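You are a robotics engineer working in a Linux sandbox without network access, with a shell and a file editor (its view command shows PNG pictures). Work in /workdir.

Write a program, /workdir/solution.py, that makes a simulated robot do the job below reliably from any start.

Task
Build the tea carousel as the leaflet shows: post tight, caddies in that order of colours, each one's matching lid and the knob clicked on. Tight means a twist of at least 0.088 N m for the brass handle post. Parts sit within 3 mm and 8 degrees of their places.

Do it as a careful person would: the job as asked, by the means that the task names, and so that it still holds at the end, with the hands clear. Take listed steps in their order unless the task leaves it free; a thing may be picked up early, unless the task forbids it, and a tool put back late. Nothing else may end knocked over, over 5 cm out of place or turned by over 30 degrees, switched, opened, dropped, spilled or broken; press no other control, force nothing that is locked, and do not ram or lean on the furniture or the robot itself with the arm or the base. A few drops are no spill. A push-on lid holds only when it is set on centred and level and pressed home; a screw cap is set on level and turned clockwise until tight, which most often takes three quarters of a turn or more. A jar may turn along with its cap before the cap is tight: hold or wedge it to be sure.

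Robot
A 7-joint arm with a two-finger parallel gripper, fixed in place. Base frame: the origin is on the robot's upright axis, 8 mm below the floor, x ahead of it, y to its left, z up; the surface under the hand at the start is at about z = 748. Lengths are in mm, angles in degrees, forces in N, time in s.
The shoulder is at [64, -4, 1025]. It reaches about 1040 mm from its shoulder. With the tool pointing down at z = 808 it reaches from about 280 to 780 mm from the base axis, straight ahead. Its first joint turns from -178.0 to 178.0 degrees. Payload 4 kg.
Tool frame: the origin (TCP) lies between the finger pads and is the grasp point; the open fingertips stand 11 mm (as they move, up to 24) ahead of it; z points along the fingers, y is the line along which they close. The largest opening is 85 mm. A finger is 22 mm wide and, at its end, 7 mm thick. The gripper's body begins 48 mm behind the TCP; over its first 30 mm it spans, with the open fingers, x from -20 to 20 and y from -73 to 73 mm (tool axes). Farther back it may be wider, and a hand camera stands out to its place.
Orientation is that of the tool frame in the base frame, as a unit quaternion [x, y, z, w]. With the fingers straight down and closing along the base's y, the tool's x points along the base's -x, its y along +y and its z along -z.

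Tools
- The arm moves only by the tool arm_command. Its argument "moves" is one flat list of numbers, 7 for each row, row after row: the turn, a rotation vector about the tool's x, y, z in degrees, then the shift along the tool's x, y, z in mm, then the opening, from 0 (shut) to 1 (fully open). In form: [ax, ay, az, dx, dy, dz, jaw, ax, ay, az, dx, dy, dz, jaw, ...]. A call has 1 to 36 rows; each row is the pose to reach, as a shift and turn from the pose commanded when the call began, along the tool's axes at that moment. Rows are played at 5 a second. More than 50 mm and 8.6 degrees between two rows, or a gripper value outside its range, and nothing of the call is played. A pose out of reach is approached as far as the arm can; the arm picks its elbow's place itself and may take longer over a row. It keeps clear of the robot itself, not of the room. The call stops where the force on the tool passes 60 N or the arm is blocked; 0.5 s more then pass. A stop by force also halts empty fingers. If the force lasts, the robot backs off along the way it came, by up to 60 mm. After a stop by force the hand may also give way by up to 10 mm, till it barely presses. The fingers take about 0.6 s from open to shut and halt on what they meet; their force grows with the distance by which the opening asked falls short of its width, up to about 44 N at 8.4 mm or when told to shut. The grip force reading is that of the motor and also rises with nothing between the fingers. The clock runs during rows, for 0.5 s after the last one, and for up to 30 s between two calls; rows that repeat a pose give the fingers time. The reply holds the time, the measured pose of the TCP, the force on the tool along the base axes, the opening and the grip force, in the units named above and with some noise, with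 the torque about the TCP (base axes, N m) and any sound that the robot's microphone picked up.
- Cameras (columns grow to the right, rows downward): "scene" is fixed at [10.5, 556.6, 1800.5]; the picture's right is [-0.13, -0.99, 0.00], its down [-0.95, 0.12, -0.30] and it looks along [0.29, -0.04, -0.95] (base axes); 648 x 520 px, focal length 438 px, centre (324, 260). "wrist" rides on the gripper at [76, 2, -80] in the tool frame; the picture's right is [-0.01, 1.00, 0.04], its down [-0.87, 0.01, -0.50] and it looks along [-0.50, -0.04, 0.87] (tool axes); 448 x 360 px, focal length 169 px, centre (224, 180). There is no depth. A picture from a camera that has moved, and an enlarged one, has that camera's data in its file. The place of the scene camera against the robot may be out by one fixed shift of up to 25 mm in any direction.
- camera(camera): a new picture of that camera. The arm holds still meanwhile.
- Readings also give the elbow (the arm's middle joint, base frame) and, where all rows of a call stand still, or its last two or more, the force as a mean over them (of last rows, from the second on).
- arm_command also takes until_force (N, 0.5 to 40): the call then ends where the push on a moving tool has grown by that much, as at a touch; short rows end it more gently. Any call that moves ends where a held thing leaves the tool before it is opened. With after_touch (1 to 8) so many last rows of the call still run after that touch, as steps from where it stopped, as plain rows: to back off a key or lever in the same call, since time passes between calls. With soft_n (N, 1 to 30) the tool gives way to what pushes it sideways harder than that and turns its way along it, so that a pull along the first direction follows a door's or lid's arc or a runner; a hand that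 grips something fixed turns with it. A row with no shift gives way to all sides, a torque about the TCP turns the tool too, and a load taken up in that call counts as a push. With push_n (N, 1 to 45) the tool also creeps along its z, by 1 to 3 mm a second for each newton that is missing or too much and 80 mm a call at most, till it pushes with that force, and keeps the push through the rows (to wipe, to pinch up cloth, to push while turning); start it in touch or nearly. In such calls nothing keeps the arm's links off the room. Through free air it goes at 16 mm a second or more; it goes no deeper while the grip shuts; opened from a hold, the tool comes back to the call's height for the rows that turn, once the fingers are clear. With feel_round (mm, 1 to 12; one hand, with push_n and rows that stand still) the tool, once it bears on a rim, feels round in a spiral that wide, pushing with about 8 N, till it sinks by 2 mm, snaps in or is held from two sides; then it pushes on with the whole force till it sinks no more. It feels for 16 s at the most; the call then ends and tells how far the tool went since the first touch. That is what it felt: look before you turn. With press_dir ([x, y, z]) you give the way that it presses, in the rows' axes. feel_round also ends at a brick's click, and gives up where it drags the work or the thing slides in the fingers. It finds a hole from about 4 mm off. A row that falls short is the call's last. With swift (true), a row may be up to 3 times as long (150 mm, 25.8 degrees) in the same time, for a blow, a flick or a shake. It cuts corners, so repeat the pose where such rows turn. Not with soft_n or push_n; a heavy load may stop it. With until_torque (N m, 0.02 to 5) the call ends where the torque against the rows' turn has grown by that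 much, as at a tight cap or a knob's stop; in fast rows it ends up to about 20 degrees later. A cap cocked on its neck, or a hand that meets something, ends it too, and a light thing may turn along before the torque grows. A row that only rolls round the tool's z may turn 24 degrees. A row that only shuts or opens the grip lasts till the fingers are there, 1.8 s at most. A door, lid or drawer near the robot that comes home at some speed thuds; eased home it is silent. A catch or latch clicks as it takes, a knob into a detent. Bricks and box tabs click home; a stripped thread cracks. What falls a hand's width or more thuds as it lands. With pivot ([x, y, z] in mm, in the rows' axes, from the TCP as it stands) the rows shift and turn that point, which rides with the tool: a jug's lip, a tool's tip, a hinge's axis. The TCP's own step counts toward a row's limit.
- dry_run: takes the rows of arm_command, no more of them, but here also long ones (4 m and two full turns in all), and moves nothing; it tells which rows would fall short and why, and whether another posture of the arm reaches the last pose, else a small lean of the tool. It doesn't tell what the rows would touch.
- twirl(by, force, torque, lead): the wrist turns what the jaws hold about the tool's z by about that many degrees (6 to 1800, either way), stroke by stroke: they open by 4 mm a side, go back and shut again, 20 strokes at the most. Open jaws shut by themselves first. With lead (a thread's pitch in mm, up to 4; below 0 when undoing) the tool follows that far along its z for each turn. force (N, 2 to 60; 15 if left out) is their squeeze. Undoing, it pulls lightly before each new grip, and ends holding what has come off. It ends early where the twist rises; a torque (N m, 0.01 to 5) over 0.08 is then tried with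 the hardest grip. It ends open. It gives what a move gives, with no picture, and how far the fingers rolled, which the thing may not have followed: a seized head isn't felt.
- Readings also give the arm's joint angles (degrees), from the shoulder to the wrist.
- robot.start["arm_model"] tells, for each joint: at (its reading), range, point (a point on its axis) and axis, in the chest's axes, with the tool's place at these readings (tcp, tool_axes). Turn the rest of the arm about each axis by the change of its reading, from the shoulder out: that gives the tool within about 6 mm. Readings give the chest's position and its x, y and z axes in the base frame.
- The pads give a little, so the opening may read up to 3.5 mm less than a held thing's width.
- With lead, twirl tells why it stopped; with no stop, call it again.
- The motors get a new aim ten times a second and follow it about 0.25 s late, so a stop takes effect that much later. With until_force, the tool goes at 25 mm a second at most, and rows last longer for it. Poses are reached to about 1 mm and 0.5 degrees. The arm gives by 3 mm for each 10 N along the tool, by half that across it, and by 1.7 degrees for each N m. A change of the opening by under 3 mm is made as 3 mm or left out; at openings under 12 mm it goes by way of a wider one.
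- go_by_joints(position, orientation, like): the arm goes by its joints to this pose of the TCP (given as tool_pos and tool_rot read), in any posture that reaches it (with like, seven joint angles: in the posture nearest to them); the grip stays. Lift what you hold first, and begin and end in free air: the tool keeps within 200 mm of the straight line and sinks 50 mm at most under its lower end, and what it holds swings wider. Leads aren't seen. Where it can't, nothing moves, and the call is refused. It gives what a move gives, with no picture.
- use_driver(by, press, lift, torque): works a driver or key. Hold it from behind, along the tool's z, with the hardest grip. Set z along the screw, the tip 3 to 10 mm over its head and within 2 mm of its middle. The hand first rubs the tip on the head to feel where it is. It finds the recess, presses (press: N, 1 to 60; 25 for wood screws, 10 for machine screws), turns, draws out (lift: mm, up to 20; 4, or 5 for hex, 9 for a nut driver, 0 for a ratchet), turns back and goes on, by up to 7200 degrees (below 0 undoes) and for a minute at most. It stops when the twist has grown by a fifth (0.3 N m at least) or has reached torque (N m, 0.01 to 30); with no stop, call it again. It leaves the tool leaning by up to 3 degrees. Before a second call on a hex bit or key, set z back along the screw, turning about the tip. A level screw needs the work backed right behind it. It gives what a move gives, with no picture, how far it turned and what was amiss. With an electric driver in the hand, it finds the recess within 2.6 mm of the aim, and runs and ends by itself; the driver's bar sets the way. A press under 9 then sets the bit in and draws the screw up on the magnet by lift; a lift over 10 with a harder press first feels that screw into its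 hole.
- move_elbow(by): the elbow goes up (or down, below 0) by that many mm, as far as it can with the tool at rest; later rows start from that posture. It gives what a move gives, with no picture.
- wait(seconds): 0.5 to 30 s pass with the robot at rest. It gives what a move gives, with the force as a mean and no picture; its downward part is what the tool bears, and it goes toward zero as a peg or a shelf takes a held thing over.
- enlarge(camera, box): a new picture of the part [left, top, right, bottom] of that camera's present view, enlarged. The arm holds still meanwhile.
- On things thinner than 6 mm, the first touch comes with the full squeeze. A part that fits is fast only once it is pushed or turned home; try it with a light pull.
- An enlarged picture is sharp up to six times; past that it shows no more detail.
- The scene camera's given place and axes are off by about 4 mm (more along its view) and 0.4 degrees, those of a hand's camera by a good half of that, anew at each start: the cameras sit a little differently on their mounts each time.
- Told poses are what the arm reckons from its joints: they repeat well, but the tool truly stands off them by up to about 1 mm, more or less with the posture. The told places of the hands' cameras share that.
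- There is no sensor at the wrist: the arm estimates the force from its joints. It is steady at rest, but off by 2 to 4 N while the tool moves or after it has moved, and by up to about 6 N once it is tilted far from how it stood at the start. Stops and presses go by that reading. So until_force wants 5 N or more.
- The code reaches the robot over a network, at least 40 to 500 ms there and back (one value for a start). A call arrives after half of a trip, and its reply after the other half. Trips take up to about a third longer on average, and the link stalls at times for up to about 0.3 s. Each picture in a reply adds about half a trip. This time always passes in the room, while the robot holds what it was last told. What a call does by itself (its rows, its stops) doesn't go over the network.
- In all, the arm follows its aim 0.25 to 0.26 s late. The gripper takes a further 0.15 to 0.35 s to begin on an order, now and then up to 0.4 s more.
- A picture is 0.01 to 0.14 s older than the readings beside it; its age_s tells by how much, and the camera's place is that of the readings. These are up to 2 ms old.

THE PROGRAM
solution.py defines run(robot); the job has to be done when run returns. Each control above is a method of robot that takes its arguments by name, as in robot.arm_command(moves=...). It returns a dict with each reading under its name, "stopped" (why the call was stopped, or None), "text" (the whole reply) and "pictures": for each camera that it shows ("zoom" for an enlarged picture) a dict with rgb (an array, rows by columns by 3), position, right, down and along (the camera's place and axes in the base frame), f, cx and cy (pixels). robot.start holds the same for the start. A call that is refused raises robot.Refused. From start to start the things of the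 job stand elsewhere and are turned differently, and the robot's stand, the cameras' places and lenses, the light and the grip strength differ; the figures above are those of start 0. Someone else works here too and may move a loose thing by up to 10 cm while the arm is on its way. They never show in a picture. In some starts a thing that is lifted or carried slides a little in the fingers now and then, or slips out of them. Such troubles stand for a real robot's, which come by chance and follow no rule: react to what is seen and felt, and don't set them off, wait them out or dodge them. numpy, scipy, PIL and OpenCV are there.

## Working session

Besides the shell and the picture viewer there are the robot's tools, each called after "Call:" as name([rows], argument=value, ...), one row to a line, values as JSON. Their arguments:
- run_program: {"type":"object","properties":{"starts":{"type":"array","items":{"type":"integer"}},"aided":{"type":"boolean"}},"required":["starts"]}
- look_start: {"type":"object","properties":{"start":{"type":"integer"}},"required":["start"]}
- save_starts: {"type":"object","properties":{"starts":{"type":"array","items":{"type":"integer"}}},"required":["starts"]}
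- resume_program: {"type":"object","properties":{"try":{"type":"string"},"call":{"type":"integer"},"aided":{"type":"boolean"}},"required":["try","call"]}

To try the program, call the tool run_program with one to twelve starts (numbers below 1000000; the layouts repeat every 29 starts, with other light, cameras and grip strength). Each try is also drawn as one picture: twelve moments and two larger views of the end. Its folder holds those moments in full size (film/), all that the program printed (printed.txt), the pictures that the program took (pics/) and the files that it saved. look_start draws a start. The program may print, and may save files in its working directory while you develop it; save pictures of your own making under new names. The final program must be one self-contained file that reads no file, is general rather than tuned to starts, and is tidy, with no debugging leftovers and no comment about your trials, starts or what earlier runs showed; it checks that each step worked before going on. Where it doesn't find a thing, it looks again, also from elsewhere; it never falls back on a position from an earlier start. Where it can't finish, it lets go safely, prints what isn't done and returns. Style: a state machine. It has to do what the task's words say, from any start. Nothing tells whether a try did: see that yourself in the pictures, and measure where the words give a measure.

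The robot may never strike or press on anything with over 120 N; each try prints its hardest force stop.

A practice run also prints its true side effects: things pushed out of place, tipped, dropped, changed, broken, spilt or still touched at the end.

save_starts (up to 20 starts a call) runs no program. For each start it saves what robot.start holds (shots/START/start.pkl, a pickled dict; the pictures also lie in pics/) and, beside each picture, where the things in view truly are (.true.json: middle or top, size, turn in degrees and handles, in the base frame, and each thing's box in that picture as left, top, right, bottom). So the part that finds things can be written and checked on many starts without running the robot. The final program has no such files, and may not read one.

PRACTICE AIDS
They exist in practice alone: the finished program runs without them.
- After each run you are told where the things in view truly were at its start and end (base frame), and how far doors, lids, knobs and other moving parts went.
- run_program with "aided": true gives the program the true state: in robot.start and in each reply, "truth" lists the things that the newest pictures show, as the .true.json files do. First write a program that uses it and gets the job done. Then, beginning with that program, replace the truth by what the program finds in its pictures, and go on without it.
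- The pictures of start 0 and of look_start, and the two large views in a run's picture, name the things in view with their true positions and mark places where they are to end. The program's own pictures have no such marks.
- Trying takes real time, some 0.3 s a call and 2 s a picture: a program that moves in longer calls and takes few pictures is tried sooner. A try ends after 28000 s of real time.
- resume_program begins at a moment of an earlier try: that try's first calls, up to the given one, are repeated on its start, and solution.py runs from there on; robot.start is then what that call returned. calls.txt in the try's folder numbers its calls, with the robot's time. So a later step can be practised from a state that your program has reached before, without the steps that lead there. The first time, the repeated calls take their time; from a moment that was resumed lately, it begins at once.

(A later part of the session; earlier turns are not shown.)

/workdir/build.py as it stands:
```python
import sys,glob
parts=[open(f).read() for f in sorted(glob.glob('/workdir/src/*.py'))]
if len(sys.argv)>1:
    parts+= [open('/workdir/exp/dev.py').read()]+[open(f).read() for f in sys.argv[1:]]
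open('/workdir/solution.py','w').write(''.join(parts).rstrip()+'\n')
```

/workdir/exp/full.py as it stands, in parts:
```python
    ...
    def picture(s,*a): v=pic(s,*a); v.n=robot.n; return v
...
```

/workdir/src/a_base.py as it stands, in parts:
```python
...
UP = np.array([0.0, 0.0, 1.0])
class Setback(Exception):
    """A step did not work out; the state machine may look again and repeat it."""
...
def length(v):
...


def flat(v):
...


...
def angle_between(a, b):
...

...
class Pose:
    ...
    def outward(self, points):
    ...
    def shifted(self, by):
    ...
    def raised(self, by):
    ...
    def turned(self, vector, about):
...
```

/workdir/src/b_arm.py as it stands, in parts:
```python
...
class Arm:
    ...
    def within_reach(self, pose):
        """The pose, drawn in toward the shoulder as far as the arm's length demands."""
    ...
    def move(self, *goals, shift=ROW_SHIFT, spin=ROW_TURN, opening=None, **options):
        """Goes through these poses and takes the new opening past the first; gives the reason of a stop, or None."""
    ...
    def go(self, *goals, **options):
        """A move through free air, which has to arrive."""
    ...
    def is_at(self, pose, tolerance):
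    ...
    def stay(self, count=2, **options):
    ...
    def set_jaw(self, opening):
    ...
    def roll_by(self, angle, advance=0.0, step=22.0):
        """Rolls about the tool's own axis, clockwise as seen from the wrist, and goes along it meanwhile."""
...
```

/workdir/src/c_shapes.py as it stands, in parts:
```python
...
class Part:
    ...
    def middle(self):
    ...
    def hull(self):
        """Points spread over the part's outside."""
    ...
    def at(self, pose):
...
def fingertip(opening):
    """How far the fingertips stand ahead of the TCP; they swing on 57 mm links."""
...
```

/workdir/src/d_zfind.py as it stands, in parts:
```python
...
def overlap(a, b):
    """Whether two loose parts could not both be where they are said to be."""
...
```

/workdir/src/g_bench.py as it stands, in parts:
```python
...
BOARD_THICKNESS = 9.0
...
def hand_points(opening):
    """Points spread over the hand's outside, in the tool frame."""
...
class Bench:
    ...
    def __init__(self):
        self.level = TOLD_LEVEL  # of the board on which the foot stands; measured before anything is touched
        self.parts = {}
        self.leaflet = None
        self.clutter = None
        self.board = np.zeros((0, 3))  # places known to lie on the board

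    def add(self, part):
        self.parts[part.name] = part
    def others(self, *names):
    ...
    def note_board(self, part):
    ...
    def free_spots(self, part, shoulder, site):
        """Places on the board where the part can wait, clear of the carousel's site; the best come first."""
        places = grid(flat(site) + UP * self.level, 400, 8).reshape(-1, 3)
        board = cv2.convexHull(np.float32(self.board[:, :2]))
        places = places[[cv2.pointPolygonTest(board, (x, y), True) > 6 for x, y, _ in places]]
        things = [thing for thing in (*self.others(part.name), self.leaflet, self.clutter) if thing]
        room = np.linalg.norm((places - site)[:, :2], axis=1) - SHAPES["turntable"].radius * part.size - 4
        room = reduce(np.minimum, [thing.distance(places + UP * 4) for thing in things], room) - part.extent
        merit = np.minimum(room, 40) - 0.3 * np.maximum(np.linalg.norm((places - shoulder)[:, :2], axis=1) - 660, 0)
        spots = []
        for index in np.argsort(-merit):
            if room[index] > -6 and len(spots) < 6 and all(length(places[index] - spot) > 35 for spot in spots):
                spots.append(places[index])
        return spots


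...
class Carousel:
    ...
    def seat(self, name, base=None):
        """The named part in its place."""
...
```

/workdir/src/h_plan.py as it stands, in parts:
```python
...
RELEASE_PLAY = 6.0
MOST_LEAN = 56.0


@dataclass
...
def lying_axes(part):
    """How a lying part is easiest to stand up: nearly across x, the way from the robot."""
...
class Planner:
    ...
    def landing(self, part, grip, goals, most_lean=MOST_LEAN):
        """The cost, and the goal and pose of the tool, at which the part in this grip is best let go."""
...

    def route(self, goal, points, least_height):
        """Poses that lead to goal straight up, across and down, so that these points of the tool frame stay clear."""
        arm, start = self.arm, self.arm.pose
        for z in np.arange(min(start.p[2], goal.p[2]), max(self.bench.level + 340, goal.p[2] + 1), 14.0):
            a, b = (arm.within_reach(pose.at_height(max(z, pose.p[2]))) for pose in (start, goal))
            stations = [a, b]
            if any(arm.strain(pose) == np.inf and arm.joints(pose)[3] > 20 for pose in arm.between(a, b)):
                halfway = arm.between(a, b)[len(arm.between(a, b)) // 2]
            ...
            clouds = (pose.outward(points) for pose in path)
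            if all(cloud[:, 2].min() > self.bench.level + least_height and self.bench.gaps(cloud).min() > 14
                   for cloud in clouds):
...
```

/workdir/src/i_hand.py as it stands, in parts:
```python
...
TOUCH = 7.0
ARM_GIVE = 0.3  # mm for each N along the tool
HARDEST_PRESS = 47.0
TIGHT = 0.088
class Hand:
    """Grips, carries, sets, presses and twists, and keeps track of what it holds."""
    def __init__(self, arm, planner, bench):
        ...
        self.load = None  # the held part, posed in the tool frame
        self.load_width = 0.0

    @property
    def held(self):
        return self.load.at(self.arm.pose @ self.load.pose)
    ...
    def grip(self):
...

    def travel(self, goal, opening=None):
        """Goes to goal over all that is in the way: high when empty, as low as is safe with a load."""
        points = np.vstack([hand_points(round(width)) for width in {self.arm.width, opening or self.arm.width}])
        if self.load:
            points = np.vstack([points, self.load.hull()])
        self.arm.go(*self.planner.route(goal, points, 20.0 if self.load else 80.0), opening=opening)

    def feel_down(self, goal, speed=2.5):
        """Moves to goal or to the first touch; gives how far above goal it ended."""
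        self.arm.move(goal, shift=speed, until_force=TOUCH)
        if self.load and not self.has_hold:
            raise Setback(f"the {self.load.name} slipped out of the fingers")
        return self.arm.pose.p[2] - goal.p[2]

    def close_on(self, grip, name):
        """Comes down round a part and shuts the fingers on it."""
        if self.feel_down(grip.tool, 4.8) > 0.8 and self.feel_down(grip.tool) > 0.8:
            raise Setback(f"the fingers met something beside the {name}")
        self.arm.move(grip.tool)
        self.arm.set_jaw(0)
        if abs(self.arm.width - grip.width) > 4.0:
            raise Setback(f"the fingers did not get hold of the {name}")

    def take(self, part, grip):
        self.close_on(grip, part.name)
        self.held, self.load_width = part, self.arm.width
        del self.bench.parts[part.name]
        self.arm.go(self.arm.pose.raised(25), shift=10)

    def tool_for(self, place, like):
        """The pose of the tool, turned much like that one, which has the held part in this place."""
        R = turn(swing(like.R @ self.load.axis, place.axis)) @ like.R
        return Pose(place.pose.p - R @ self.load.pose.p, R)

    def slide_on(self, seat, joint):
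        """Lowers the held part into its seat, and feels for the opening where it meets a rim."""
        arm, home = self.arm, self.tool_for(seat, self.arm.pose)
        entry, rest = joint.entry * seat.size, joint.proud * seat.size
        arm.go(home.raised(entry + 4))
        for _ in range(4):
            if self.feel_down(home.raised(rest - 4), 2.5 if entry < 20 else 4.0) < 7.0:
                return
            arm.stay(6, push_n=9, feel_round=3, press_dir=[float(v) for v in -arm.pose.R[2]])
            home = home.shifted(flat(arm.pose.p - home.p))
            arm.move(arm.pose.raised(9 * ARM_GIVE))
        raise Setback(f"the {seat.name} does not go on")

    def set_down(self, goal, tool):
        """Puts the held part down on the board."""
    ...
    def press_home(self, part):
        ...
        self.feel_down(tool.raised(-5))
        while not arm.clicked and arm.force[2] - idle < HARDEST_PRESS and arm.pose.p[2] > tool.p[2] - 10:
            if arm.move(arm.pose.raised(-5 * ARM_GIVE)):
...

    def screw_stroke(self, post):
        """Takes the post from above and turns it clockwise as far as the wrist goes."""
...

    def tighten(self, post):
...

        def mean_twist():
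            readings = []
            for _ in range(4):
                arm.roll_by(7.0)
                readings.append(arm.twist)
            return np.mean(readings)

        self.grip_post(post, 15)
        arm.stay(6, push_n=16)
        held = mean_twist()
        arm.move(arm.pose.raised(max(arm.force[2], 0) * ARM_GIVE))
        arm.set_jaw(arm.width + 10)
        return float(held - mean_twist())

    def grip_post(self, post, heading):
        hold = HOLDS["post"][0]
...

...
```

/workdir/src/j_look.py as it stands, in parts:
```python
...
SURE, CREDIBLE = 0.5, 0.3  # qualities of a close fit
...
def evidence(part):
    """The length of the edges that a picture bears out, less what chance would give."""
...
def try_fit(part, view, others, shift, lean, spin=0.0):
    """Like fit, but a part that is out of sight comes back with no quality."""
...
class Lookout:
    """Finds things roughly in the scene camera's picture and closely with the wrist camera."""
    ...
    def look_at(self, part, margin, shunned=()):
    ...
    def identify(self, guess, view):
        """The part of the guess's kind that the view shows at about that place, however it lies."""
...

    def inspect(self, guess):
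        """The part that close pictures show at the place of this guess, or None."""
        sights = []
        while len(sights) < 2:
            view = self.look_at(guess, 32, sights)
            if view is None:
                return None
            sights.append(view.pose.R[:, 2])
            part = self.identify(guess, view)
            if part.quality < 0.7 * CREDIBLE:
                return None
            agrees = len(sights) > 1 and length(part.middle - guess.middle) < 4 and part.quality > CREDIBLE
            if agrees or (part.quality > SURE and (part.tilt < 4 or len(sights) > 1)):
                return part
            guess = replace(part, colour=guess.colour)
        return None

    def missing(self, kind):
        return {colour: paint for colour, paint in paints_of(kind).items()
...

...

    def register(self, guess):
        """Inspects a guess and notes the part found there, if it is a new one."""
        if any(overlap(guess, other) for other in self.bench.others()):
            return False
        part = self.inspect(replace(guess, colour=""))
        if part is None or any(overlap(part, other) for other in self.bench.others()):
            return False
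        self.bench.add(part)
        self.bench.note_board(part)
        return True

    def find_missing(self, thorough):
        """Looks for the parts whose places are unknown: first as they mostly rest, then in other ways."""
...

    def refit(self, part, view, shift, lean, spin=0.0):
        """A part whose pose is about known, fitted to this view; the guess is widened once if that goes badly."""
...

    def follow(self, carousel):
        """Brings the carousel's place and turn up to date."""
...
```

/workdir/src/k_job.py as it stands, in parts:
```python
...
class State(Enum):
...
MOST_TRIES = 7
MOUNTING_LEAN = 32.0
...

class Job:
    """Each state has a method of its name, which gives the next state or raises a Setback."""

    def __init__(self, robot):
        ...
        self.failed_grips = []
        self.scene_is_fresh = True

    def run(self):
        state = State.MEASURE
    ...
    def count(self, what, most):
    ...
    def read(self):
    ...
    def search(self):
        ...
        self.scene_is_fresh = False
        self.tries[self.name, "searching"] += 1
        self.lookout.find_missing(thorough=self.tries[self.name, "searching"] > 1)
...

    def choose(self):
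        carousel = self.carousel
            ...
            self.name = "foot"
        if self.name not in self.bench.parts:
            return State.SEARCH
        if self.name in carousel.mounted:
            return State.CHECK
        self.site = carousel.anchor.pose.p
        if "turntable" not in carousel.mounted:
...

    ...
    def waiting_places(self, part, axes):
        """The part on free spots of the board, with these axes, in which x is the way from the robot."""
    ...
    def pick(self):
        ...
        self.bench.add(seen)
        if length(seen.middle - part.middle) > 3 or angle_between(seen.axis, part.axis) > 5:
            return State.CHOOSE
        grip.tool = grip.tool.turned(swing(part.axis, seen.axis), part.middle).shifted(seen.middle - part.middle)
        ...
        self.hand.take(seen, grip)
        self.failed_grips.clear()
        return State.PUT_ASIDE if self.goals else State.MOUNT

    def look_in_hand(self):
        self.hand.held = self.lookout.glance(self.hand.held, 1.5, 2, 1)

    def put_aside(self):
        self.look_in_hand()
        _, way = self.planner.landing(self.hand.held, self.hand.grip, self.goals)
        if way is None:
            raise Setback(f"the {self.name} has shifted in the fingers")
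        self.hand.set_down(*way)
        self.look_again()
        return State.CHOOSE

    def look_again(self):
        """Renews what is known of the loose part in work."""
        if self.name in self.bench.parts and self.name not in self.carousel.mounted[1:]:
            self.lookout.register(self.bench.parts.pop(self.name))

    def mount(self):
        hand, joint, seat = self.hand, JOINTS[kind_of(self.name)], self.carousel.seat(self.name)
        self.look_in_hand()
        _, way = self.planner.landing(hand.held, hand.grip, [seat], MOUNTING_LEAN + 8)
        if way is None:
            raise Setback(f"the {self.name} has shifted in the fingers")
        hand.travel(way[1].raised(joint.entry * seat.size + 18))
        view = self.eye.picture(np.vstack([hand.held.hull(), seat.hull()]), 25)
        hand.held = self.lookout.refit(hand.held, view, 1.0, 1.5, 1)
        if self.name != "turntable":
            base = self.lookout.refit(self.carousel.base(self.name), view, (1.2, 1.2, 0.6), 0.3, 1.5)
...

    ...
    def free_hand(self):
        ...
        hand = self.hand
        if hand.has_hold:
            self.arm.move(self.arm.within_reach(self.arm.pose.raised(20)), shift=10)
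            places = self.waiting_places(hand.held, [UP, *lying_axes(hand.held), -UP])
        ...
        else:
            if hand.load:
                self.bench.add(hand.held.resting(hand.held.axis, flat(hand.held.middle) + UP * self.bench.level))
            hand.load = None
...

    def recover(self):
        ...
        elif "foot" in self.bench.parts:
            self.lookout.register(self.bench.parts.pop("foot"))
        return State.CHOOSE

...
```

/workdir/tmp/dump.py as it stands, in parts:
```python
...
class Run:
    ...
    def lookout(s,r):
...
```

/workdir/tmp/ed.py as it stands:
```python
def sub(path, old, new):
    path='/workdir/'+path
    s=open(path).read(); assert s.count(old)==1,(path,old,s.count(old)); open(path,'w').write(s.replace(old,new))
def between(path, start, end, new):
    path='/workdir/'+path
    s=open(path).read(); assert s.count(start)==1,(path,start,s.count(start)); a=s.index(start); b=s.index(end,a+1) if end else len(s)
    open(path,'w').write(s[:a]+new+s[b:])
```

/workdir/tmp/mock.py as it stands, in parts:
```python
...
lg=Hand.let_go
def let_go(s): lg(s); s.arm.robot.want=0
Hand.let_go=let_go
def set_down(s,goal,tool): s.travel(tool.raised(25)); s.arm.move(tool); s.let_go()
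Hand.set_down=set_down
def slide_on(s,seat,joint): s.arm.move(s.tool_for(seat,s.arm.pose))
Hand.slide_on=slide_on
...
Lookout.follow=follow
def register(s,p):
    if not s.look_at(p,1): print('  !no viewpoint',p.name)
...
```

View /workdir/tmp/a.png

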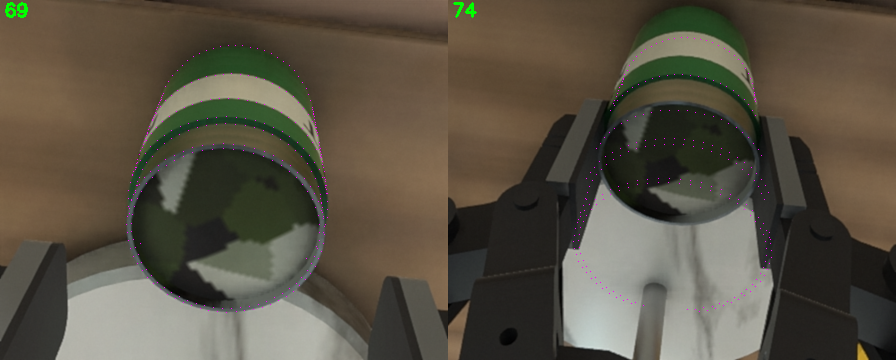

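```bash
cd /workdir && tmp/say 014_start0 'STATE' | awk '{printf "%s; ", $0}' | sed -e 's/ real [0-9]*//g'; echo; tmp/calls 014_start0 76 103 200 | cut -c1-190
```

```text
MEASURE foot n 1 t 0.0; READ foot n 25 t 63.7; SEARCH leaflet n 25 t 63.7; CHOOSE leaflet n 72 t 187.4; PICK bearing n 72 t 187.4; MOUNT bearing n 78 t 205.8; CHECK bearing n 85 t 221.7; CHOOSE bearing n 88 t 225.7; PICK turntable n 88 t 225.7; MOUNT turntable n 94 t 242.0; CHECK turntable n 101 t 258.5; CHOOSE turntable n 104 t 261.1; PICK post n 104 t 261.1; PUT_ASIDE post n 110 t 281.0; CHOOSE post n 119 t 306.1; PICK post n 119 t 306.1; PUT_ASIDE post n 125 t 330.0; CHOOSE post n 134 t 354.8; PICK post n 134 t 354.8; MOUNT post n 140 t 374.9; CHECK post n 147 t 391.4; SCREW post n 150 t 393.8; CHOOSE post n 213 t 535.8; PICK knob n 213 t 535.8; MOUNT knob n 219 t 551.4; CHECK knob n 229 t 584.5; PRESS knob n 232 t 588.5; CHOOSE knob n 248 t 615.0; PICK green caddy n 248 t 615.0; MOUNT green caddy n 254 t 632.9; CHECK green caddy n 262 t 649.8; CHOOSE green caddy n 265 t 652.2; TURN yellow caddy n 265 t 652.2; CHOOSE yellow caddy n 272 t 677.7; PICK yellow caddy n 272 t 677.7; RECOVER yellow caddy n 274 t 684.3; CHOOSE yellow caddy n 282 t 704.3; SEARCH yellow caddy n 282 t 704.3; CHOOSE yellow caddy n 296 t 725.2; PICK yellow caddy n 296 t 725.2; MOUNT yellow caddy n 302 t 744.0; CHECK yellow caddy n 309 t 757.2; CHOOSE yellow caddy n 312 t 760.4; RETIRE yellow caddy n 312 t 760.4; 
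76 m3} t 201.6 p [18.5,632.1,779.2] F [1.0,0.38,0.12] Mz -0.07 w 62.0 0.1 q [102,60,20,61,-20,63,-83] 
77 m3} t 203.8 p [18.5,632.0,779.3] F [1.01,0.27,0.23] Mz -0.07 w 48.4 43.4 q [102,60,20,61,-20,63,-82] 
78 m6} t 205.8 p [18.5,632.5,804.1] F [-0.7,0.13,-1.84] Mz -0.23 w 48.4 43.6 q [102,58,20,60,-19,66,-83] 
80 m18} t 210.7 p [368.0,582.8,880.7] F [-0.36,-0.13,-1.26] Mz -0.02 w 48.4 43.5 q [62,57,0,45,0,78,28] 
82 m4} t 212.8 p [367.4,582.6,866.7] F [-0.34,0.41,-1.09] Mz 0.07 w 48.4 43.2 q [62,57,0,48,0,75,28] 
83 m22,uf7.0} t 218.2 p [368.1,582.8,798.0] F [-1.23,-1.63,5.61] Mz 0.23 w 48.4 43.7 q [63,61,2,51,-1,68,29] ["stopped in row 22: FORCE; the commanded pose now lies on the rows line,as far a
84 m3} t 219.9 p [368.2,582.9,798.0] F [-0.55,-0.54,-0.04] Mz 0.24 w 54.0 0.0 q [63,61,2,51,-1,68,29] 
85 m5} t 221.7 p [368.3,583.2,815.6] F [-0.49,-0.97,-1.13] Mz -0.07 w 54.0 0.0 q [63,60,1,50,-1,70,29] 
86 m16} t 225.7 p [305.8,588.1,948.5] F [-0.47,-1.29,-0.63] Mz -0.17 w 85.2 0.0 q [61,42,-13,66,12,62,77] 
89 m17} t 232.3 p [151.0,721.5,854.0] F [0.69,-0.72,0.49] Mz 0.14 w 41.6 0.0 q [84,63,5,36,-4,73,-6] 
91 m15,uf7.0} t 236.6 p [151.1,721.2,799.5] F [-0.41,-0.76,0.1] Mz 0.05 w 41.6 0.0 q [85,66,5,40,-4,66,-7] 
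92 m3} t 238.0 p [151.1,721.3,799.8] F [-0.44,-0.72,0.12] Mz 0.05 w 41.6 0.0 q [85,66,5,40,-4,66,-7] 
93 m3} t 240.1 p [151.6,721.2,799.7] F [-0.44,-0.66,-0.25] Mz 0.08 w 28.0 43.9 q [84,66,5,40,-4,66,-6] 
94 m6} t 242.0 p [151.5,720.6,824.5] F [0.66,-0.48,-6.78] Mz 0.11 w 28.0 43.7 q [84,65,5,39,-4,69,-7] 
96 m21} t 247.7 p [368.6,583.4,901.5] F [-0.34,-0.03,-4.47] Mz -0.04 w 28.0 43.8 q [55,62,-18,34,10,90,115] 
98 m4} t 249.9 p [369.6,583.2,886.2] F [0.03,-0.24,-4.51] Mz 0.12 w 28.0 44.0 q [54,62,-18,35,10,88,116] 
99 m20,uf7.0} t 254.6 p [368.7,583.3,826.0] F [-0.19,-1.71,2.45] Mz 0.25 w 28.0 43.4 q [54,65,-18,41,10,79,115] ["stopped in row 20: FORCE; the commanded pose now lies on the rows line,as fa
100 m3} t 256.3 p [368.7,583.3,826.0] F [0.57,-0.54,0.41] Mz 0.18 w 33.6 0.0 q [54,65,-18,41,10,79,115] 
101 m7} t 258.5 p [368.6,582.9,861.5] F [-0.17,-0.81,-0.23] Mz -0.09 w 34.0 0.1 q [54,63,-18,38,10,84,115] 
102 m9} t 261.1 p [303.9,589.0,968.2] F [-0.09,-0.91,0.31] Mz -0.1 w 85.2 0.0 q [62,52,-17,42,13,88,109] 
```

```bash
cd /workdir && tmp/calls 014_start0 142 163 170; echo ...; tmp/calls 014_start0 190 240 170
```

```text
142 m28} t 381.9 p [367.0,584.2,912.5] F [-1.39,0.2,-1.85] Mz 0.04 w 20.0 43.5 q [51,59,-39,43,34,85,104] 
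144 m3} t 384.1 p [364.8,582.9,902.0] F [-0.85,-0.18,-1.47] Mz 0.09 w 20.0 43.5 q [51,59,-38,45,35,83,103] 
145 m11,uf7.0} t 387.0 p [365.6,583.5,887.2] F [0.62,0.04,4.05] Mz 0.2 w 20.0 43.4 q [51,60,-38,46,35,82,102] 
146 m3} t 389.0 p [365.6,583.4,887.2] F [0.76,1.04,0.01] Mz 0.2 w 26.0 0.1 q [51,60,-38,46,35,82,102] 
147 m8} t 391.4 p [364.9,584.4,936.6] F [0.36,-1.2,-0.52] Mz -0.15 w 26.0 0.1 q [53,58,-38,40,34,88,104] 
148 m8} t 393.8 p [302.8,587.8,967.3] F [0.45,-0.23,-0.54] Mz 0.12 w 85.2 0.0 q [55,54,-40,43,31,90,101] 
151 m8} t 398.0 p [367.1,583.7,946.6] F [-0.54,-0.29,0.22] Mz 0.03 w 33.2 0.1 q [52,60,-41,36,34,92,123] 
152 m4} t 399.5 p [366.9,583.1,932.8] F [0.02,-0.25,0.83] Mz 0.1 w 33.2 0.1 q [51,60,-41,38,34,90,122] 
153 m14,uf7.0} t 403.1 p [365.9,583.6,881.9] F [1.04,-1.3,0.65] Mz 0.01 w 33.2 0.0 q [50,62,-40,44,35,82,120] 
154 m3} t 404.4 p [367.0,583.4,881.8] F [0.41,-0.95,0.19] Mz -0.04 w 33.2 0.0 q [50,62,-40,44,35,83,120] 
155 m3} t 406.1 p [367.0,583.4,881.9] F [0.4,-0.66,0.27] Mz -0.06 w 20.8 43.7 q [50,62,-40,44,35,83,120] 
156 m13} t 411.4 p [367.5,583.6,881.1] F [0.8,-0.1,0.1] Mz 0.22 w 20.8 43.7 q [78,62,51,46,-43,86,-127] 
157 m3} t 413.2 p [366.6,583.8,881.0] F [0.79,-0.26,0.26] Mz 0.11 w 30.8 0.0 q [78,62,51,46,-43,86,-127] 
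159 m13} t 419.9 p [367.0,583.1,881.7] F [-0.7,-0.8,-0.1] Mz 0.13 w 30.8 0.1 q [48,64,-51,44,44,85,117] 
160 m3,uf7.0} t 421.3 p [366.6,583.4,881.6] F [-0.29,-1.01,-0.1] Mz 0.14 w 30.8 0.1 q [48,64,-50,44,44,85,117] 
161 m3} t 422.7 p [367.0,584.1,882.3] F [-0.14,-1.21,-0.28] Mz 0.08 w 30.8 0.1 q [48,64,-51,44,44,86,117] 
162 m3} t 424.4 p [367.5,583.2,882.5] F [-0.08,-2.4,0.37] Mz 0.07 w 20.4 43.6 q [48,64,-51,43,44,86,118] 
163 m13} t 429.6 p [367.0,583.8,881.6] F [0.0,-1.5,-0.1] Mz -0.07 w 20.4 43.7 q [80,64,58,46,-49,88,-122] 
...
190 m3} t 497.1 p [367.1,583.5,882.7] F [-0.59,-1.96,-0.52] Mz -0.07 w 20.4 44.1 q [48,64,-51,43,44,86,117] 
191 m13} t 502.2 p [366.9,584.0,882.4] F [0.9,-1.5,1.5] Mz 0.28 w 20.4 43.8 q [80,64,60,47,-51,89,-121] 
192 m3} t 504.0 p [366.9,583.8,881.9] F [0.34,-1.41,0.56] Mz 0.23 w 30.0 0.1 q [80,64,60,47,-51,88,-121] 
194 m8} t 508.5 p [367.6,583.6,882.4] F [0.0,-0.7,-0.9] Mz -0.01 w 30.0 0.0 q [48,64,-48,43,42,85,-2] 
195 m3,uf7.0} t 509.9 p [365.8,584.1,881.4] F [0.46,-1.03,-0.4] Mz 0.0 w 30.0 0.1 q [48,64,-48,44,42,85,-2] 
196 m3} t 511.3 p [366.8,582.9,882.1] F [0.2,-1.07,-0.43] Mz -0.03 w 30.0 0.1 q [48,63,-48,45,42,84,-2] 
197 m3} t 513.0 p [366.9,582.8,882.1] F [0.13,-1.13,-0.56] Mz 0.0 w 20.0 44.5 q [48,63,-48,45,42,84,-2] 
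198 m6,push_n: 16} t 515.0 p [366.9,582.9,882.0] F [-1.47,-5.16,13.16] Mz 0.03 w 20.0 43.7 q [48,63,-48,45,42,84,-2] 
199 m1} t 516.0 p [366.9,584.8,881.5] F [-0.1,-2.3,15.4] Mz 0.29 w 20.4 43.7 q [48,63,-47,45,41,83,-8] 
200 m1} t 517.2 p [367.3,585.4,881.5] F [-1.0,-2.5,15.1] Mz 0.04 w 20.4 43.7 q [48,63,-46,45,40,82,-15] 
201 m1} t 518.1 p [367.2,585.5,881.3] F [-0.2,-0.3,14.8] Mz -0.03 w 20.4 43.7 q [49,62,-44,45,38,82,-21] 
202 m1} t 519.0 p [367.2,585.6,880.9] F [-0.9,-1.0,13.9] Mz 0.29 w 20.4 44.1 q [49,62,-43,45,37,82,-28] 
203 m3} t 520.4 p [367.2,585.5,880.9] F [-0.14,0.51,8.53] Mz 0.22 w 20.4 43.7 q [49,62,-43,45,37,82,-28] 
204 m3} t 522.5 p [367.2,585.5,881.0] F [-0.55,-0.21,0.72] Mz -0.02 w 30.4 0.1 q [49,62,-43,45,37,82,-28] 
205 m1} t 523.5 p [366.2,582.9,873.4] F [0.5,0.2,0.6] Mz 0.03 w 30.4 0.0 q [49,62,-41,46,36,81,-35] 
206 m1} t 524.5 p [367.4,583.5,874.3] F [-0.3,-0.8,-0.1] Mz -0.27 w 30.4 0.0 q [50,62,-40,45,34,81,-42] 
207 m1} t 525.5 p [366.3,583.8,873.2] F [0.3,-1.0,0.3] Mz -0.21 w 30.4 0.1 q [50,62,-38,45,33,81,-48] 
208 m1} t 526.6 p [367.0,583.8,874.2] F [-0.7,0.5,0.6] Mz -0.1 w 30.4 0.0 q [50,61,-37,45,32,80,-55] 
210 m3} t 529.8 p [367.2,583.6,873.8] F [-1.02,0.49,0.61] Mz -0.08 w 36.4 0.0 q [50,61,-37,45,32,80,-55] 
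211 m9} t 532.3 p [366.5,582.9,937.2] F [0.21,-0.53,-1.25] Mz -0.02 w 36.4 0.0 q [52,59,-37,38,30,89,-52] 
212 m13} t 535.8 p [405.0,516.3,961.8] F [-0.21,-0.29,-0.12] Mz -0.23 w 85.2 0.1 q [40,41,-32,69,23,63,-98] 
214 m15} t 541.5 p [144.6,520.3,851.0] F [-0.24,-0.95,1.78] Mz 0.09 w 45.2 0.0 q [58,48,-42,84,34,61,-77] 
216 m17,uf7.0} t 546.1 p [144.9,520.0,788.6] F [-0.46,-0.38,1.11] Mz 0.06 w 45.2 0.0 q [59,53,-39,87,38,54,-80] 
217 m3} t 547.5 p [145.0,520.1,788.8] F [-0.47,-0.43,1.13] Mz 0.07 w 45.2 0.0 q [59,53,-39,87,38,54,-80] 
218 m3} t 549.5 p [144.5,520.2,789.7] F [-0.52,-0.59,2.03] Mz 0.0 w 31.6 44.3 q [59,53,-39,87,38,54,-80] 
219 m6} t 551.4 p [144.5,520.0,814.3] F [-0.32,0.32,-0.13] Mz -0.21 w 31.6 44.0 q [58,51,-40,86,37,57,-79] 
221 m13} t 555.3 p [366.0,585.2,951.8] F [-0.32,-1.12,-0.41] Mz 0.12 w 31.6 43.8 q [53,60,-42,34,36,94,-37] 
223 m4} t 557.5 p [366.1,586.0,938.4] F [-0.97,-0.12,0.46] Mz 0.05 w 31.6 43.6 q [52,60,-42,35,36,92,-38] 
224 m10,uf7.0} t 559.5 p [366.5,586.2,931.3] F [-1.3,-1.4,1.9] Mz 0.11 w 31.6 44.6 q [52,61,-42,35,36,92,-37] ["stopped in row 7: FORCE; the commanded pose now lies on th
225 m6,push_n: 9,feel_round: 3,press_dir: [0.01,-0.01,1.0]} t 577.4 p [366.4,589.1,925.5] F [-0.49,-0.56,7.92] Mz 0.02 w 31.6 43.9 q [53,61,-39,36,33,90,-38] [the tool we
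226 m3} t 578.7 p [368.3,588.5,925.6] F [-2.41,0.52,6.03] Mz 0.1 w 31.6 43.9 q [53,61,-39,36,34,90,-37] 
227 m5,uf7.0} t 580.4 p [368.0,588.6,925.4] F [-0.91,-0.77,9.4] Mz 0.12 w 31.6 44.2 q [53,61,-38,36,34,90,-37] 
228 m3} t 582.5 p [368.1,588.5,925.3] F [0.13,-0.56,1.35] Mz 0.07 w 38.0 0.1 q [53,61,-38,36,34,90,-37] 
229 m6} t 584.5 p [367.7,588.4,950.7] F [1.1,-1.18,-0.67] Mz 0.09 w 38.0 0.0 q [55,61,-38,31,33,95,-35] 
230 m16} t 588.5 p [404.5,519.0,962.5] F [0.48,-0.76,0.22] Mz 0.12 w 85.2 0.1 q [40,42,-31,68,22,64,-97] 
233 m7} t 592.3 p [367.7,588.3,965.1] F [-0.05,-0.75,-0.11] Mz 0.04 w 0.0 35.9 q [56,58,-26,31,22,94,-97] 
234 m3} t 593.7 p [367.7,588.2,965.2] F [0.05,-0.78,-0.25] Mz 0.05 w 0.0 35.4 q [56,58,-26,31,22,94,-97] 
235 m14,uf7.0} t 596.9 p [367.5,588.5,945.7] F [-0.4,-0.8,1.1] Mz -0.02 w 0.0 34.0 q [56,58,-26,33,22,91,-97] ["stopped in row 13: FORCE; the commanded pose now lies on t
236 m3} t 598.3 p [367.4,588.5,945.6] F [-0.61,-0.71,3.41] Mz -0.02 w 0.0 33.8 q [56,58,-26,33,22,91,-98] 
237 m3} t 599.6 p [367.4,588.5,945.5] F [-0.68,-0.87,4.68] Mz -0.02 w 0.0 33.9 q [56,58,-26,33,22,91,-98] 
238 m3} t 601.0 p [367.4,588.6,945.5] F [-0.9,-1.23,6.96] Mz -0.03 w 0.0 33.9 q [56,58,-26,34,22,91,-98] 
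239 m3} t 602.4 p [367.4,588.6,945.4] F [-0.97,-1.47,8.3] Mz -0.02 w 0.0 34.0 q [56,58,-26,34,22,91,-98] 
240 m3} t 603.7 p [367.4,588.6,945.4] F [-1.11,-1.71,9.49] Mz -0.03 w 0.0 33.3 q [56,58,-26,34,22,91,-98] 
```

```bash
cd /workdir && python3 - <<'E'
exec(open('tmp/ed.py').read())
H='src/i_hand.py'
sub(H,'''ARM_GIVE = 0.3  # mm for each N along the tool
HARDEST_PRESS = 47.0''','''ARM_GIVE = 0.6  # mm for each N along the tool
HARDEST_PRESS = 48.0''')
sub(H,'''        self.load_width = 0.0

''','''        self.load_width = 0.0
        self.origin = None  # the held part as it lay

''')
between(H,'    def travel(','    def tool_for','''    def travel(self, goal, opening=None):
        """Goes to goal, high enough to pass over any loose part."""
        points = np.vstack([hand_points(round(width)) for width in {self.arm.width, opening or self.arm.width}])
        if self.load:
            points = np.vstack([points, self.load.hull()])
        self.arm.go(*self.planner.route(goal, points), opening=opening)

    def check_hold(self):
        if self.load and not self.has_hold:
            raise Setback(f"the {self.load.name} slipped out of the fingers")

    def feel_down(self, goal, speed=2.5):
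        """Moves to goal or to a touch that is felt twice; gives how far above goal it ended."""
        for _ in range(5):
            before = self.arm.pose.p
            stopped = self.arm.move(goal, shift=speed, until_force=TOUCH)
            self.check_hold()
            if not stopped or length(self.arm.pose.p - before) < 1.0:
                break
        return self.arm.pose.p[2] - goal.p[2]

    def line_up(self, goal):
        """Comes down to goal in short steps, each of which takes out what is left of the joints' play."""
        for height in (7.0, 4.5, 2.0, 0.0):
            self.arm.go(goal.raised(height))
            if length(flat(self.arm.pose.p - goal.p)) < 0.2:
                break

    def close_on(self, grip, name):
        """Comes down round a part and shuts the fingers on it."""
        if not self.arm.is_at(grip.tool, 3.0) and self.feel_down(grip.tool, 4.8) > 1.5:
            raise Setback(f"the fingers met something beside the {name}")
        if not self.arm.is_at(grip.tool, 0.4):
            self.arm.move(grip.tool)
        self.arm.set_jaw(0)
        if abs(self.arm.width - grip.width) > 4.0:
            raise Setback(f"the fingers did not get hold of the {name}")

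    def take(self, part, grip):
        self.close_on(grip, part.name)
        self.held, self.load_width, self.origin = part, self.arm.width, part
        del self.bench.parts[part.name]
        self.arm.go(self.arm.pose.raised(25), shift=10)

''')
between(H,'    def slide_on(','    def let_go','''    def slide_on(self, seat, joint):
        """Lowers the held part into its seat, and feels for the opening where it meets a rim."""
        arm, home = self.arm, self.tool_for(seat, self.arm.pose)
        entry, rest = joint.entry * seat.size, joint.proud * seat.size
        self.line_up(home.raised(entry + 2.5))
        for _ in range(4):
            if self.feel_down(home.raised(rest - 4), 2.5 if entry < 20 else 4.0) < 7.0:
                return
            arm.stay(6, push_n=9, feel_round=3, press_dir=[float(v) for v in -arm.pose.R[2]])
            home = home.shifted(flat(arm.pose.p - home.p))
            arm.move(arm.pose.raised(9 * ARM_GIVE))
        raise Setback(f"the {seat.name} does not go on")

''')
between(H,'''        while not arm.clicked and''','    def screw_stroke','''        aim = 0.0
        while not arm.clicked and arm.force[2] - idle < HARDEST_PRESS and arm.pose.p[2] > tool.p[2] - 10 and aim < 60:
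            aim += 3.0
            if arm.move(arm.pose.raised(-3.0)):
                break
        arm.move(arm.pose.raised(aim + 4), shift=6)
        arm.go(tool.raised(20))

''')
between(H,'''        def mean_twist():''','    def grip_post','''        def mean_twist():
            readings = []
            for _ in range(10):
                arm.roll_by(4.0)
                readings.append(arm.twist)
            return np.mean(readings)

        self.grip_post(post, 15)
        arm.stay(6, push_n=16)
        held = mean_twist()
        arm.move(arm.pose.raised(16 * ARM_GIVE))
        arm.set_jaw(arm.width + 10)
        return float(held - mean_twist())

''')
P='src/h_plan.py'
sub(P,'def route(self, goal, points, least_height):','def route(self, goal, points):')
sub(P,'self.bench.level + least_height and','self.bench.level + TRAVEL_HEIGHT and')
sub(P,'MOST_LEAN = 56.0\n','MOST_LEAN = 56.0\nTRAVEL_HEIGHT = 74.0\n')
G='src/g_bench.py'
sub(G,'''# places known to lie on the board
''','''# places known to lie on the board
        self.blocked = []  # places where something unseen was felt
''')
sub(G,'''            if room[index] > -6 and len(spots) < 6 and all(length(places[index] - spot) > 35 for spot in spots):
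                spots.append(places[index])''','''            if len(spots) == 6:
                break
            if room[index] > -6 and all(length(flat(places[index] - spot)) > 35 for spot in spots + self.blocked):
                spots.append(places[index])''')
L='src/j_look.py'
between(L,'    def inspect(','    def missing','''    def inspect(self, guess):
        """The part that close pictures show at the place of this guess, or None."""
        sights = []
        while len(sights) < 2:
            view = self.look_at(guess, 32, sights)
            if view is None:
                return None
            sights.append(view.pose.R[:, 2])
            part = self.identify(guess, view)
            if part.quality < CREDIBLE:
                return None
            confirmed = len(sights) > 1 and length(part.middle - guess.middle) < 4
            if evidence(part) > 2 * part.extent and (confirmed or (part.quality > SURE and part.tilt < 4)):
                return part
            guess = replace(part, colour=guess.colour)
        return part if part.quality > SURE and evidence(part) > 3 * part.extent else None

''')
between(L,'    def register(','    def find_missing','''    def register(self, guess):
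        """Inspects a guess and notes the part found there, unless it is known to be elsewhere."""
        if any(overlap(guess, other) for other in self.bench.others()):
            return
        part = self.inspect(replace(guess, colour=""))
        if part and part.name not in self.bench.parts and not any(overlap(part, other) for other in self.bench.others()):
            self.bench.add(part)
            self.bench.note_board(part)

''')
sub(L,'''    def follow(self, carousel):''','''    def find_held(self, also=()):
        """Sees how the held part sits in the fingers; gives the view, which shows these other parts too."""
        hand, tool = self.hand, self.arm.pose
        hand.check_hold()
        held = hand.held
        view = self.eye.picture(np.vstack([held.hull(), held.hull() - UP * 20, *(part.hull() for part in also)]), 20)
        around = self.bench.around(held)
        if try_fit(held, view, around, 1.5, 2, 1).quality < SURE:
            pads = tool.outward([0, 0, fingertip(hand.load_width) - 6])
            starts = [held.at(held.pose.shifted(-hand.grip.way_out * slide).turned(tool.R[:, 1] * swung, pads))
                      for slide, swung in product(range(0, 36, 7), (0, -15, 15, -35, 35))]
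            held = max((try_fit(start, view, around, 2.5, 6, 2) for start in starts), key=evidence)
        hand.held = self.refit(held, view, 1.5, 2, 1)
        return view

    def follow(self, carousel):''')
K='src/k_job.py'
sub(K,'''        self.scene_is_fresh = True
''','''        self.scene_is_fresh = True
        self.vain_searches = 0
''')
between(K,'''        self.tries[self.name, "searching"] += 1''','    def choose','''        self.lookout.find_missing(thorough=self.vain_searches > 0)
        return State.CHOOSE

''')
sub(K,'''        if self.name not in self.bench.parts:
            return State.SEARCH
''','''        if self.name not in self.bench.parts:
            self.vain_searches += 1
            return State.SEARCH if self.vain_searches < 3 else State.RETIRE
        self.vain_searches = 0
''')
between(K,'''        self.failed_grips.clear()''','    def look_again','''        self.failed_grips.clear()
        taken = self.hand.held
        self.lookout.find_held()
        if taken.middle[2] - self.hand.held.middle[2] > 6:
            raise Setback(f"the {part.name} slid in the fingers")
        return State.PUT_ASIDE if self.goals else State.MOUNT

    def put_aside(self):
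        self.put_down(self.goals)
        self.look_again()
        return State.CHOOSE

    def put_down(self, goals):
        """Sets the held part on the bench, at the best of these goals."""
        hand = self.hand
        _, way = self.planner.landing(hand.held, hand.grip, goals)
        if way is None:
            raise Setback(f"there is no place for the {hand.load.name} as it sits in the fingers")
        goal, tool = way
        hand.travel(tool.raised(35))
        if hand.feel_down(tool.raised(-BOARD_THICKNESS - 4)) > BOARD_THICKNESS + 10:
            self.lookout.find_held()
            if hand.held.lowest > self.bench.level + 6:
                self.bench.blocked.append(goal.middle)
                raise Setback(f"something is in the way of the {goal.name}")
        hand.let_go()

''')
between(K,'''        self.look_in_hand()
        _, way = self.planner.landing(hand.held, hand.grip, [seat]''','''        if self.name != "turntable":''','''        self.count("mounting", 2 * MOST_TRIES)
        _, way = self.planner.landing(hand.held, hand.grip, [seat], MOUNTING_LEAN + 8)
        if way is None:
            raise Setback(f"the {self.name} has shifted in the fingers")
        hand.travel(way[1].raised(joint.entry * seat.size + 18))
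        carried = hand.held
        view = self.lookout.find_held(also=[seat])
        if not is_near(hand.held, carried):
            return State.MOUNT
''')
sub(K,'''        if length(seen.middle - part.middle) > 3 or angle_between(seen.axis, part.axis) > 5:
''','''        if not is_near(seen, part):
''')
sub(K,'''

class Job:''','''

def is_near(part, other):
    return length(part.middle - other.middle) < 3 and angle_between(part.axis, other.axis) < 5


class Job:''')
between(K,'''        if hand.has_hold:
''','''        else:
            if hand.load:''','''        if hand.has_hold and length(flat(hand.held.middle - hand.origin.middle)) < 12:
            hand.feel_down(self.arm.pose.raised(hand.origin.lowest - hand.held.lowest - 4))
            hand.let_go()
        elif hand.has_hold:
            self.arm.move(self.arm.within_reach(self.arm.pose.raised(20)), shift=10)
            self.put_down(self.waiting_places(hand.held, [UP, *lying_axes(hand.held), -UP]))
''')
sub(K,'''            self.lookout.register(self.bench.parts.pop("foot"))
        return State.CHOOSE''','''            self.lookout.register(self.bench.parts.pop("foot"))
        return State.SEARCH''')
E
grep -n "set_down\|look_in_hand" src/*.py tmp/mock.py; cat tmp/mock.py | head -80
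```

```text
tmp/mock.py:26:def set_down(s,goal,tool): s.travel(tool.raised(25)); s.arm.move(tool); s.let_go()
tmp/mock.py:27:Hand.set_down=set_down
# planner/state-machine dry test: perfect arm, perfect eyes
exec(open('/workdir/tmp/data.py').read())
import time; MOST_TRIES=2
class Ref(Exception): pass
class Robot:
    Refused=Ref
    def __init__(s,i):
        s.start=pickle.load(open(f'/workdir/shots/{i}/start.pkl','rb')); s.pose=Pose(np.array(s.start['tool_pos']),Rotation.from_quat(s.start['tool_rot']).as_matrix()); s.w=85; s.t=0; s.job=None; s.bad=0; s.want=0
    def camera(s,camera): return s.start
    def arm_command(s,moves,**k):
        m=np.reshape(moves,(-1,7)); assert len(m)<=36; last=Pose(np.zeros(3),np.eye(3))
        for r in m:
            p=Pose(r[3:6],turn(r[:3])); tv=turn_vector(last.R.T@p.R)
            if length(p.p-last.p)>50 or length(tv)>(24 if length(tv[:2])<1e-6 else 8.6): print('  !row too long',length(p.p-last.p),length(tv))
            last=p; q=s.job.arm.joints(s.pose@p)
            if q is None or not (q[3]<143 and 5<q[5]<116 and abs(q[4])<150 and abs(q[6])<170): s.bad+=1; s.why=q
        s.pose=s.pose@last; s.w=max(m[-1,6]*85,s.want if m[-1,6]==0 else 0); s.t+=len(m)*.2+.9
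        q=s.job.arm.joints(s.pose)
        return {'stopped':None,'text':'','tool_pos':s.pose.p,'tool_rot':Rotation.from_matrix(s.pose.R).as_quat(),'gripper_width':s.w,'force':[0,0,0],'moment':[0,0,0],'joint angles':q if q is not None else np.zeros(7)}
co=Hand.close_on
def close_on(s,grip,name): s.arm.robot.want=grip.width; co(s,grip,name)
Hand.close_on=close_on
lg=Hand.let_go
def let_go(s): lg(s); s.arm.robot.want=0
Hand.let_go=let_go
def set_down(s,goal,tool): s.travel(tool.raised(25)); s.arm.move(tool); s.let_go()
Hand.set_down=set_down
def slide_on(s,seat,joint): s.arm.move(s.tool_for(seat,s.arm.pose))
Hand.slide_on=slide_on
ph=Hand.press_home
def press_home(s,p): ph(s,p); s.arm.clicked=True
Hand.press_home=press_home
ti=Hand.tighten
Hand.tighten=lambda s,p:ti(s,p)+.3
Lookout.glance=lambda s,p,*a:p
Lookout.refit=lambda s,p,*a:p
HandCamera.picture=lambda s,*a:1
def follow(s,c): assert s.look_at(c.anchor,1); c.follow(c.anchor)
Lookout.follow=follow
def register(s,p):
    if not s.look_at(p,1): print('  !no viewpoint',p.name)
    s.bench.add(p); s.bench.note_board(p)
Lookout.register=register
Job.is_seated=lambda s,n:True
def tw(s): s.k=getattr(s,'k',0)+1; return s.k>4
Job.turntable_went_along=tw
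pg=Job.plan_grip; tr=Planner.transfer; ld=Planner.landing; costs=[]
def transfer(s,*a,**k): r=tr(s,*a,**k); costs.append(round(r[0],1)); return r
Planner.transfer=transfer
def plan_grip(s,p):
    costs.clear(); t=time.time(); g=pg(s,p); t=time.time()-t
    print(f"{p.colour[:3]}{p.kind[:3].upper()}{'' if p.tilt<4 else round(p.tilt)}",'/'.join(map(str,costs))+(f' l{lean_of(g.tool):.0f}' if g and lean_of(g.tool)>3 else '')+(f' {t:.0f}s' if t>6 else '')+(' aside' if s.goals else ''),end=', '); return g
Job.plan_grip=plan_grip
tu=Job.turn
def turn_(s): print('T',s.turn_needed(),end=', '); return tu(s)
Job.turn=turn_
for i in map(int,sys.argv[1:]):
    T,foot,v,known=setup(i); r=Robot(i); J=r.job=Job(r); t0=time.time()
    def measure():
        L=J.lookout; L.scene=v; L.middle,L.size,J.bench.level=foot.pose.p,foot.size,foot.pose.p[2]; J.bench.add(foot); J.bench.note_board(foot)
        J.carousel=Carousel(J.bench,L.read_leaflet())
        for n,t in T.items():
            if n not in [k.name for k in known]: print('(added',n,end=') '); known.append(upright(kind_of(n),t['centre'],foot.size,n.rpartition(' ')[0]))
        for k in known[1:]:
            if k.tilt<8 and T.get(k.name,{'tilt':0})['tilt']<4: k=k.resting(UP,flat(k.middle)+UP*(foot.pose.p[2]-8.7*(k.lowest<foot.pose.p[2]-4.5)))
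            J.bench.add(k)
        for k in J.bench.others('foot'): L.register(k)
        J.bench.clutter=Clutter(v,L.middle-UP*9,[J.bench.leaflet,*J.bench.others()]); return State.CHOOSE
    J.measure=measure; J.search=lambda:State.RETIRE
    print('\n==',i,end=' '); J.run(); print('sim',round(r.t),'cpu',round(time.time()-t0),'bad',r.bad,r.bad and r.why is not None and r.why.round(),flush=True)
```

```bash
cd /workdir && python3 - <<'E'
exec(open('tmp/ed.py').read())
sub('tmp/mock.py','''def set_down(s,goal,tool): s.travel(tool.raised(25)); s.arm.move(tool); s.let_go()
Hand.set_down=set_down
''','''fd=Hand.feel_down
def feel_down(s,goal,*a): return fd(s,goal.raised(13 if s.load else 0),*a)
Hand.feel_down=feel_down
Lookout.find_held=lambda s,also=():1
''')
E
export OMP_NUM_THREADS=1; (python3 tmp/mock.py 7 > tmp/m7.txt 2>&1 &) ; python3 tmp/mock.py 1; sleep 20; cat tmp/m7.txt; python3 build.py exp/full.py
```

```text
== 1 greCAD 1.0 aside, BEA 3.6 l8, TUR 1.9 l8, POS88 inf/5.8/0.9/1.1/4.4 l36 aside, POS 0.9, The post took a twist of 0.30 N m.
KNO 2.0, greCAD 1.8, yelCAD 2.0, redCAD 2.0, blaCAD 1.8, whiCAD15 2.7, T -60, bluCAD 3.7 l8, greLID 3.7, yelLID 4.2/2.2/3.5 l8, redLID 3.5, blaLID 3.5, T -60, whiLID 3.8, bluLID 6.3/3.4/5.1 l23, The carousel is built.
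sim 801 cpu 72 bad 0 0

== 7 greCAD 1.1 aside, BEA15 4.2/3.5/2.9 l7, TUR 1.5, POS95 inf/inf/1.2/4.1 aside, POS95 inf/4.1/0.9/1.1/4.1 l42 aside, POS 0.9, The post took a twist of 0.30 N m.
KNO 2.0, greCAD 2.1, yelCAD 2.3, redCAD89 inf/inf/1.4/3.6 l8 aside, redCAD90 inf/3.6/2.1 l52 aside, redCAD 2.1, blaCAD 2.1, whiCAD 2.1, T -40, bluCAD 3.9, greLID 3.8, yelLID 3.9, redLID 4.2/2.0/3.8 l8, blaLID18 5.6/3.5/3.8 l5, T -60, whiLID20 4.8/2.7/3.8 l6, bluLID 5.4/1.5/5.4 l7, The carousel is built.
sim 944 cpu 84 bad 0 0
```

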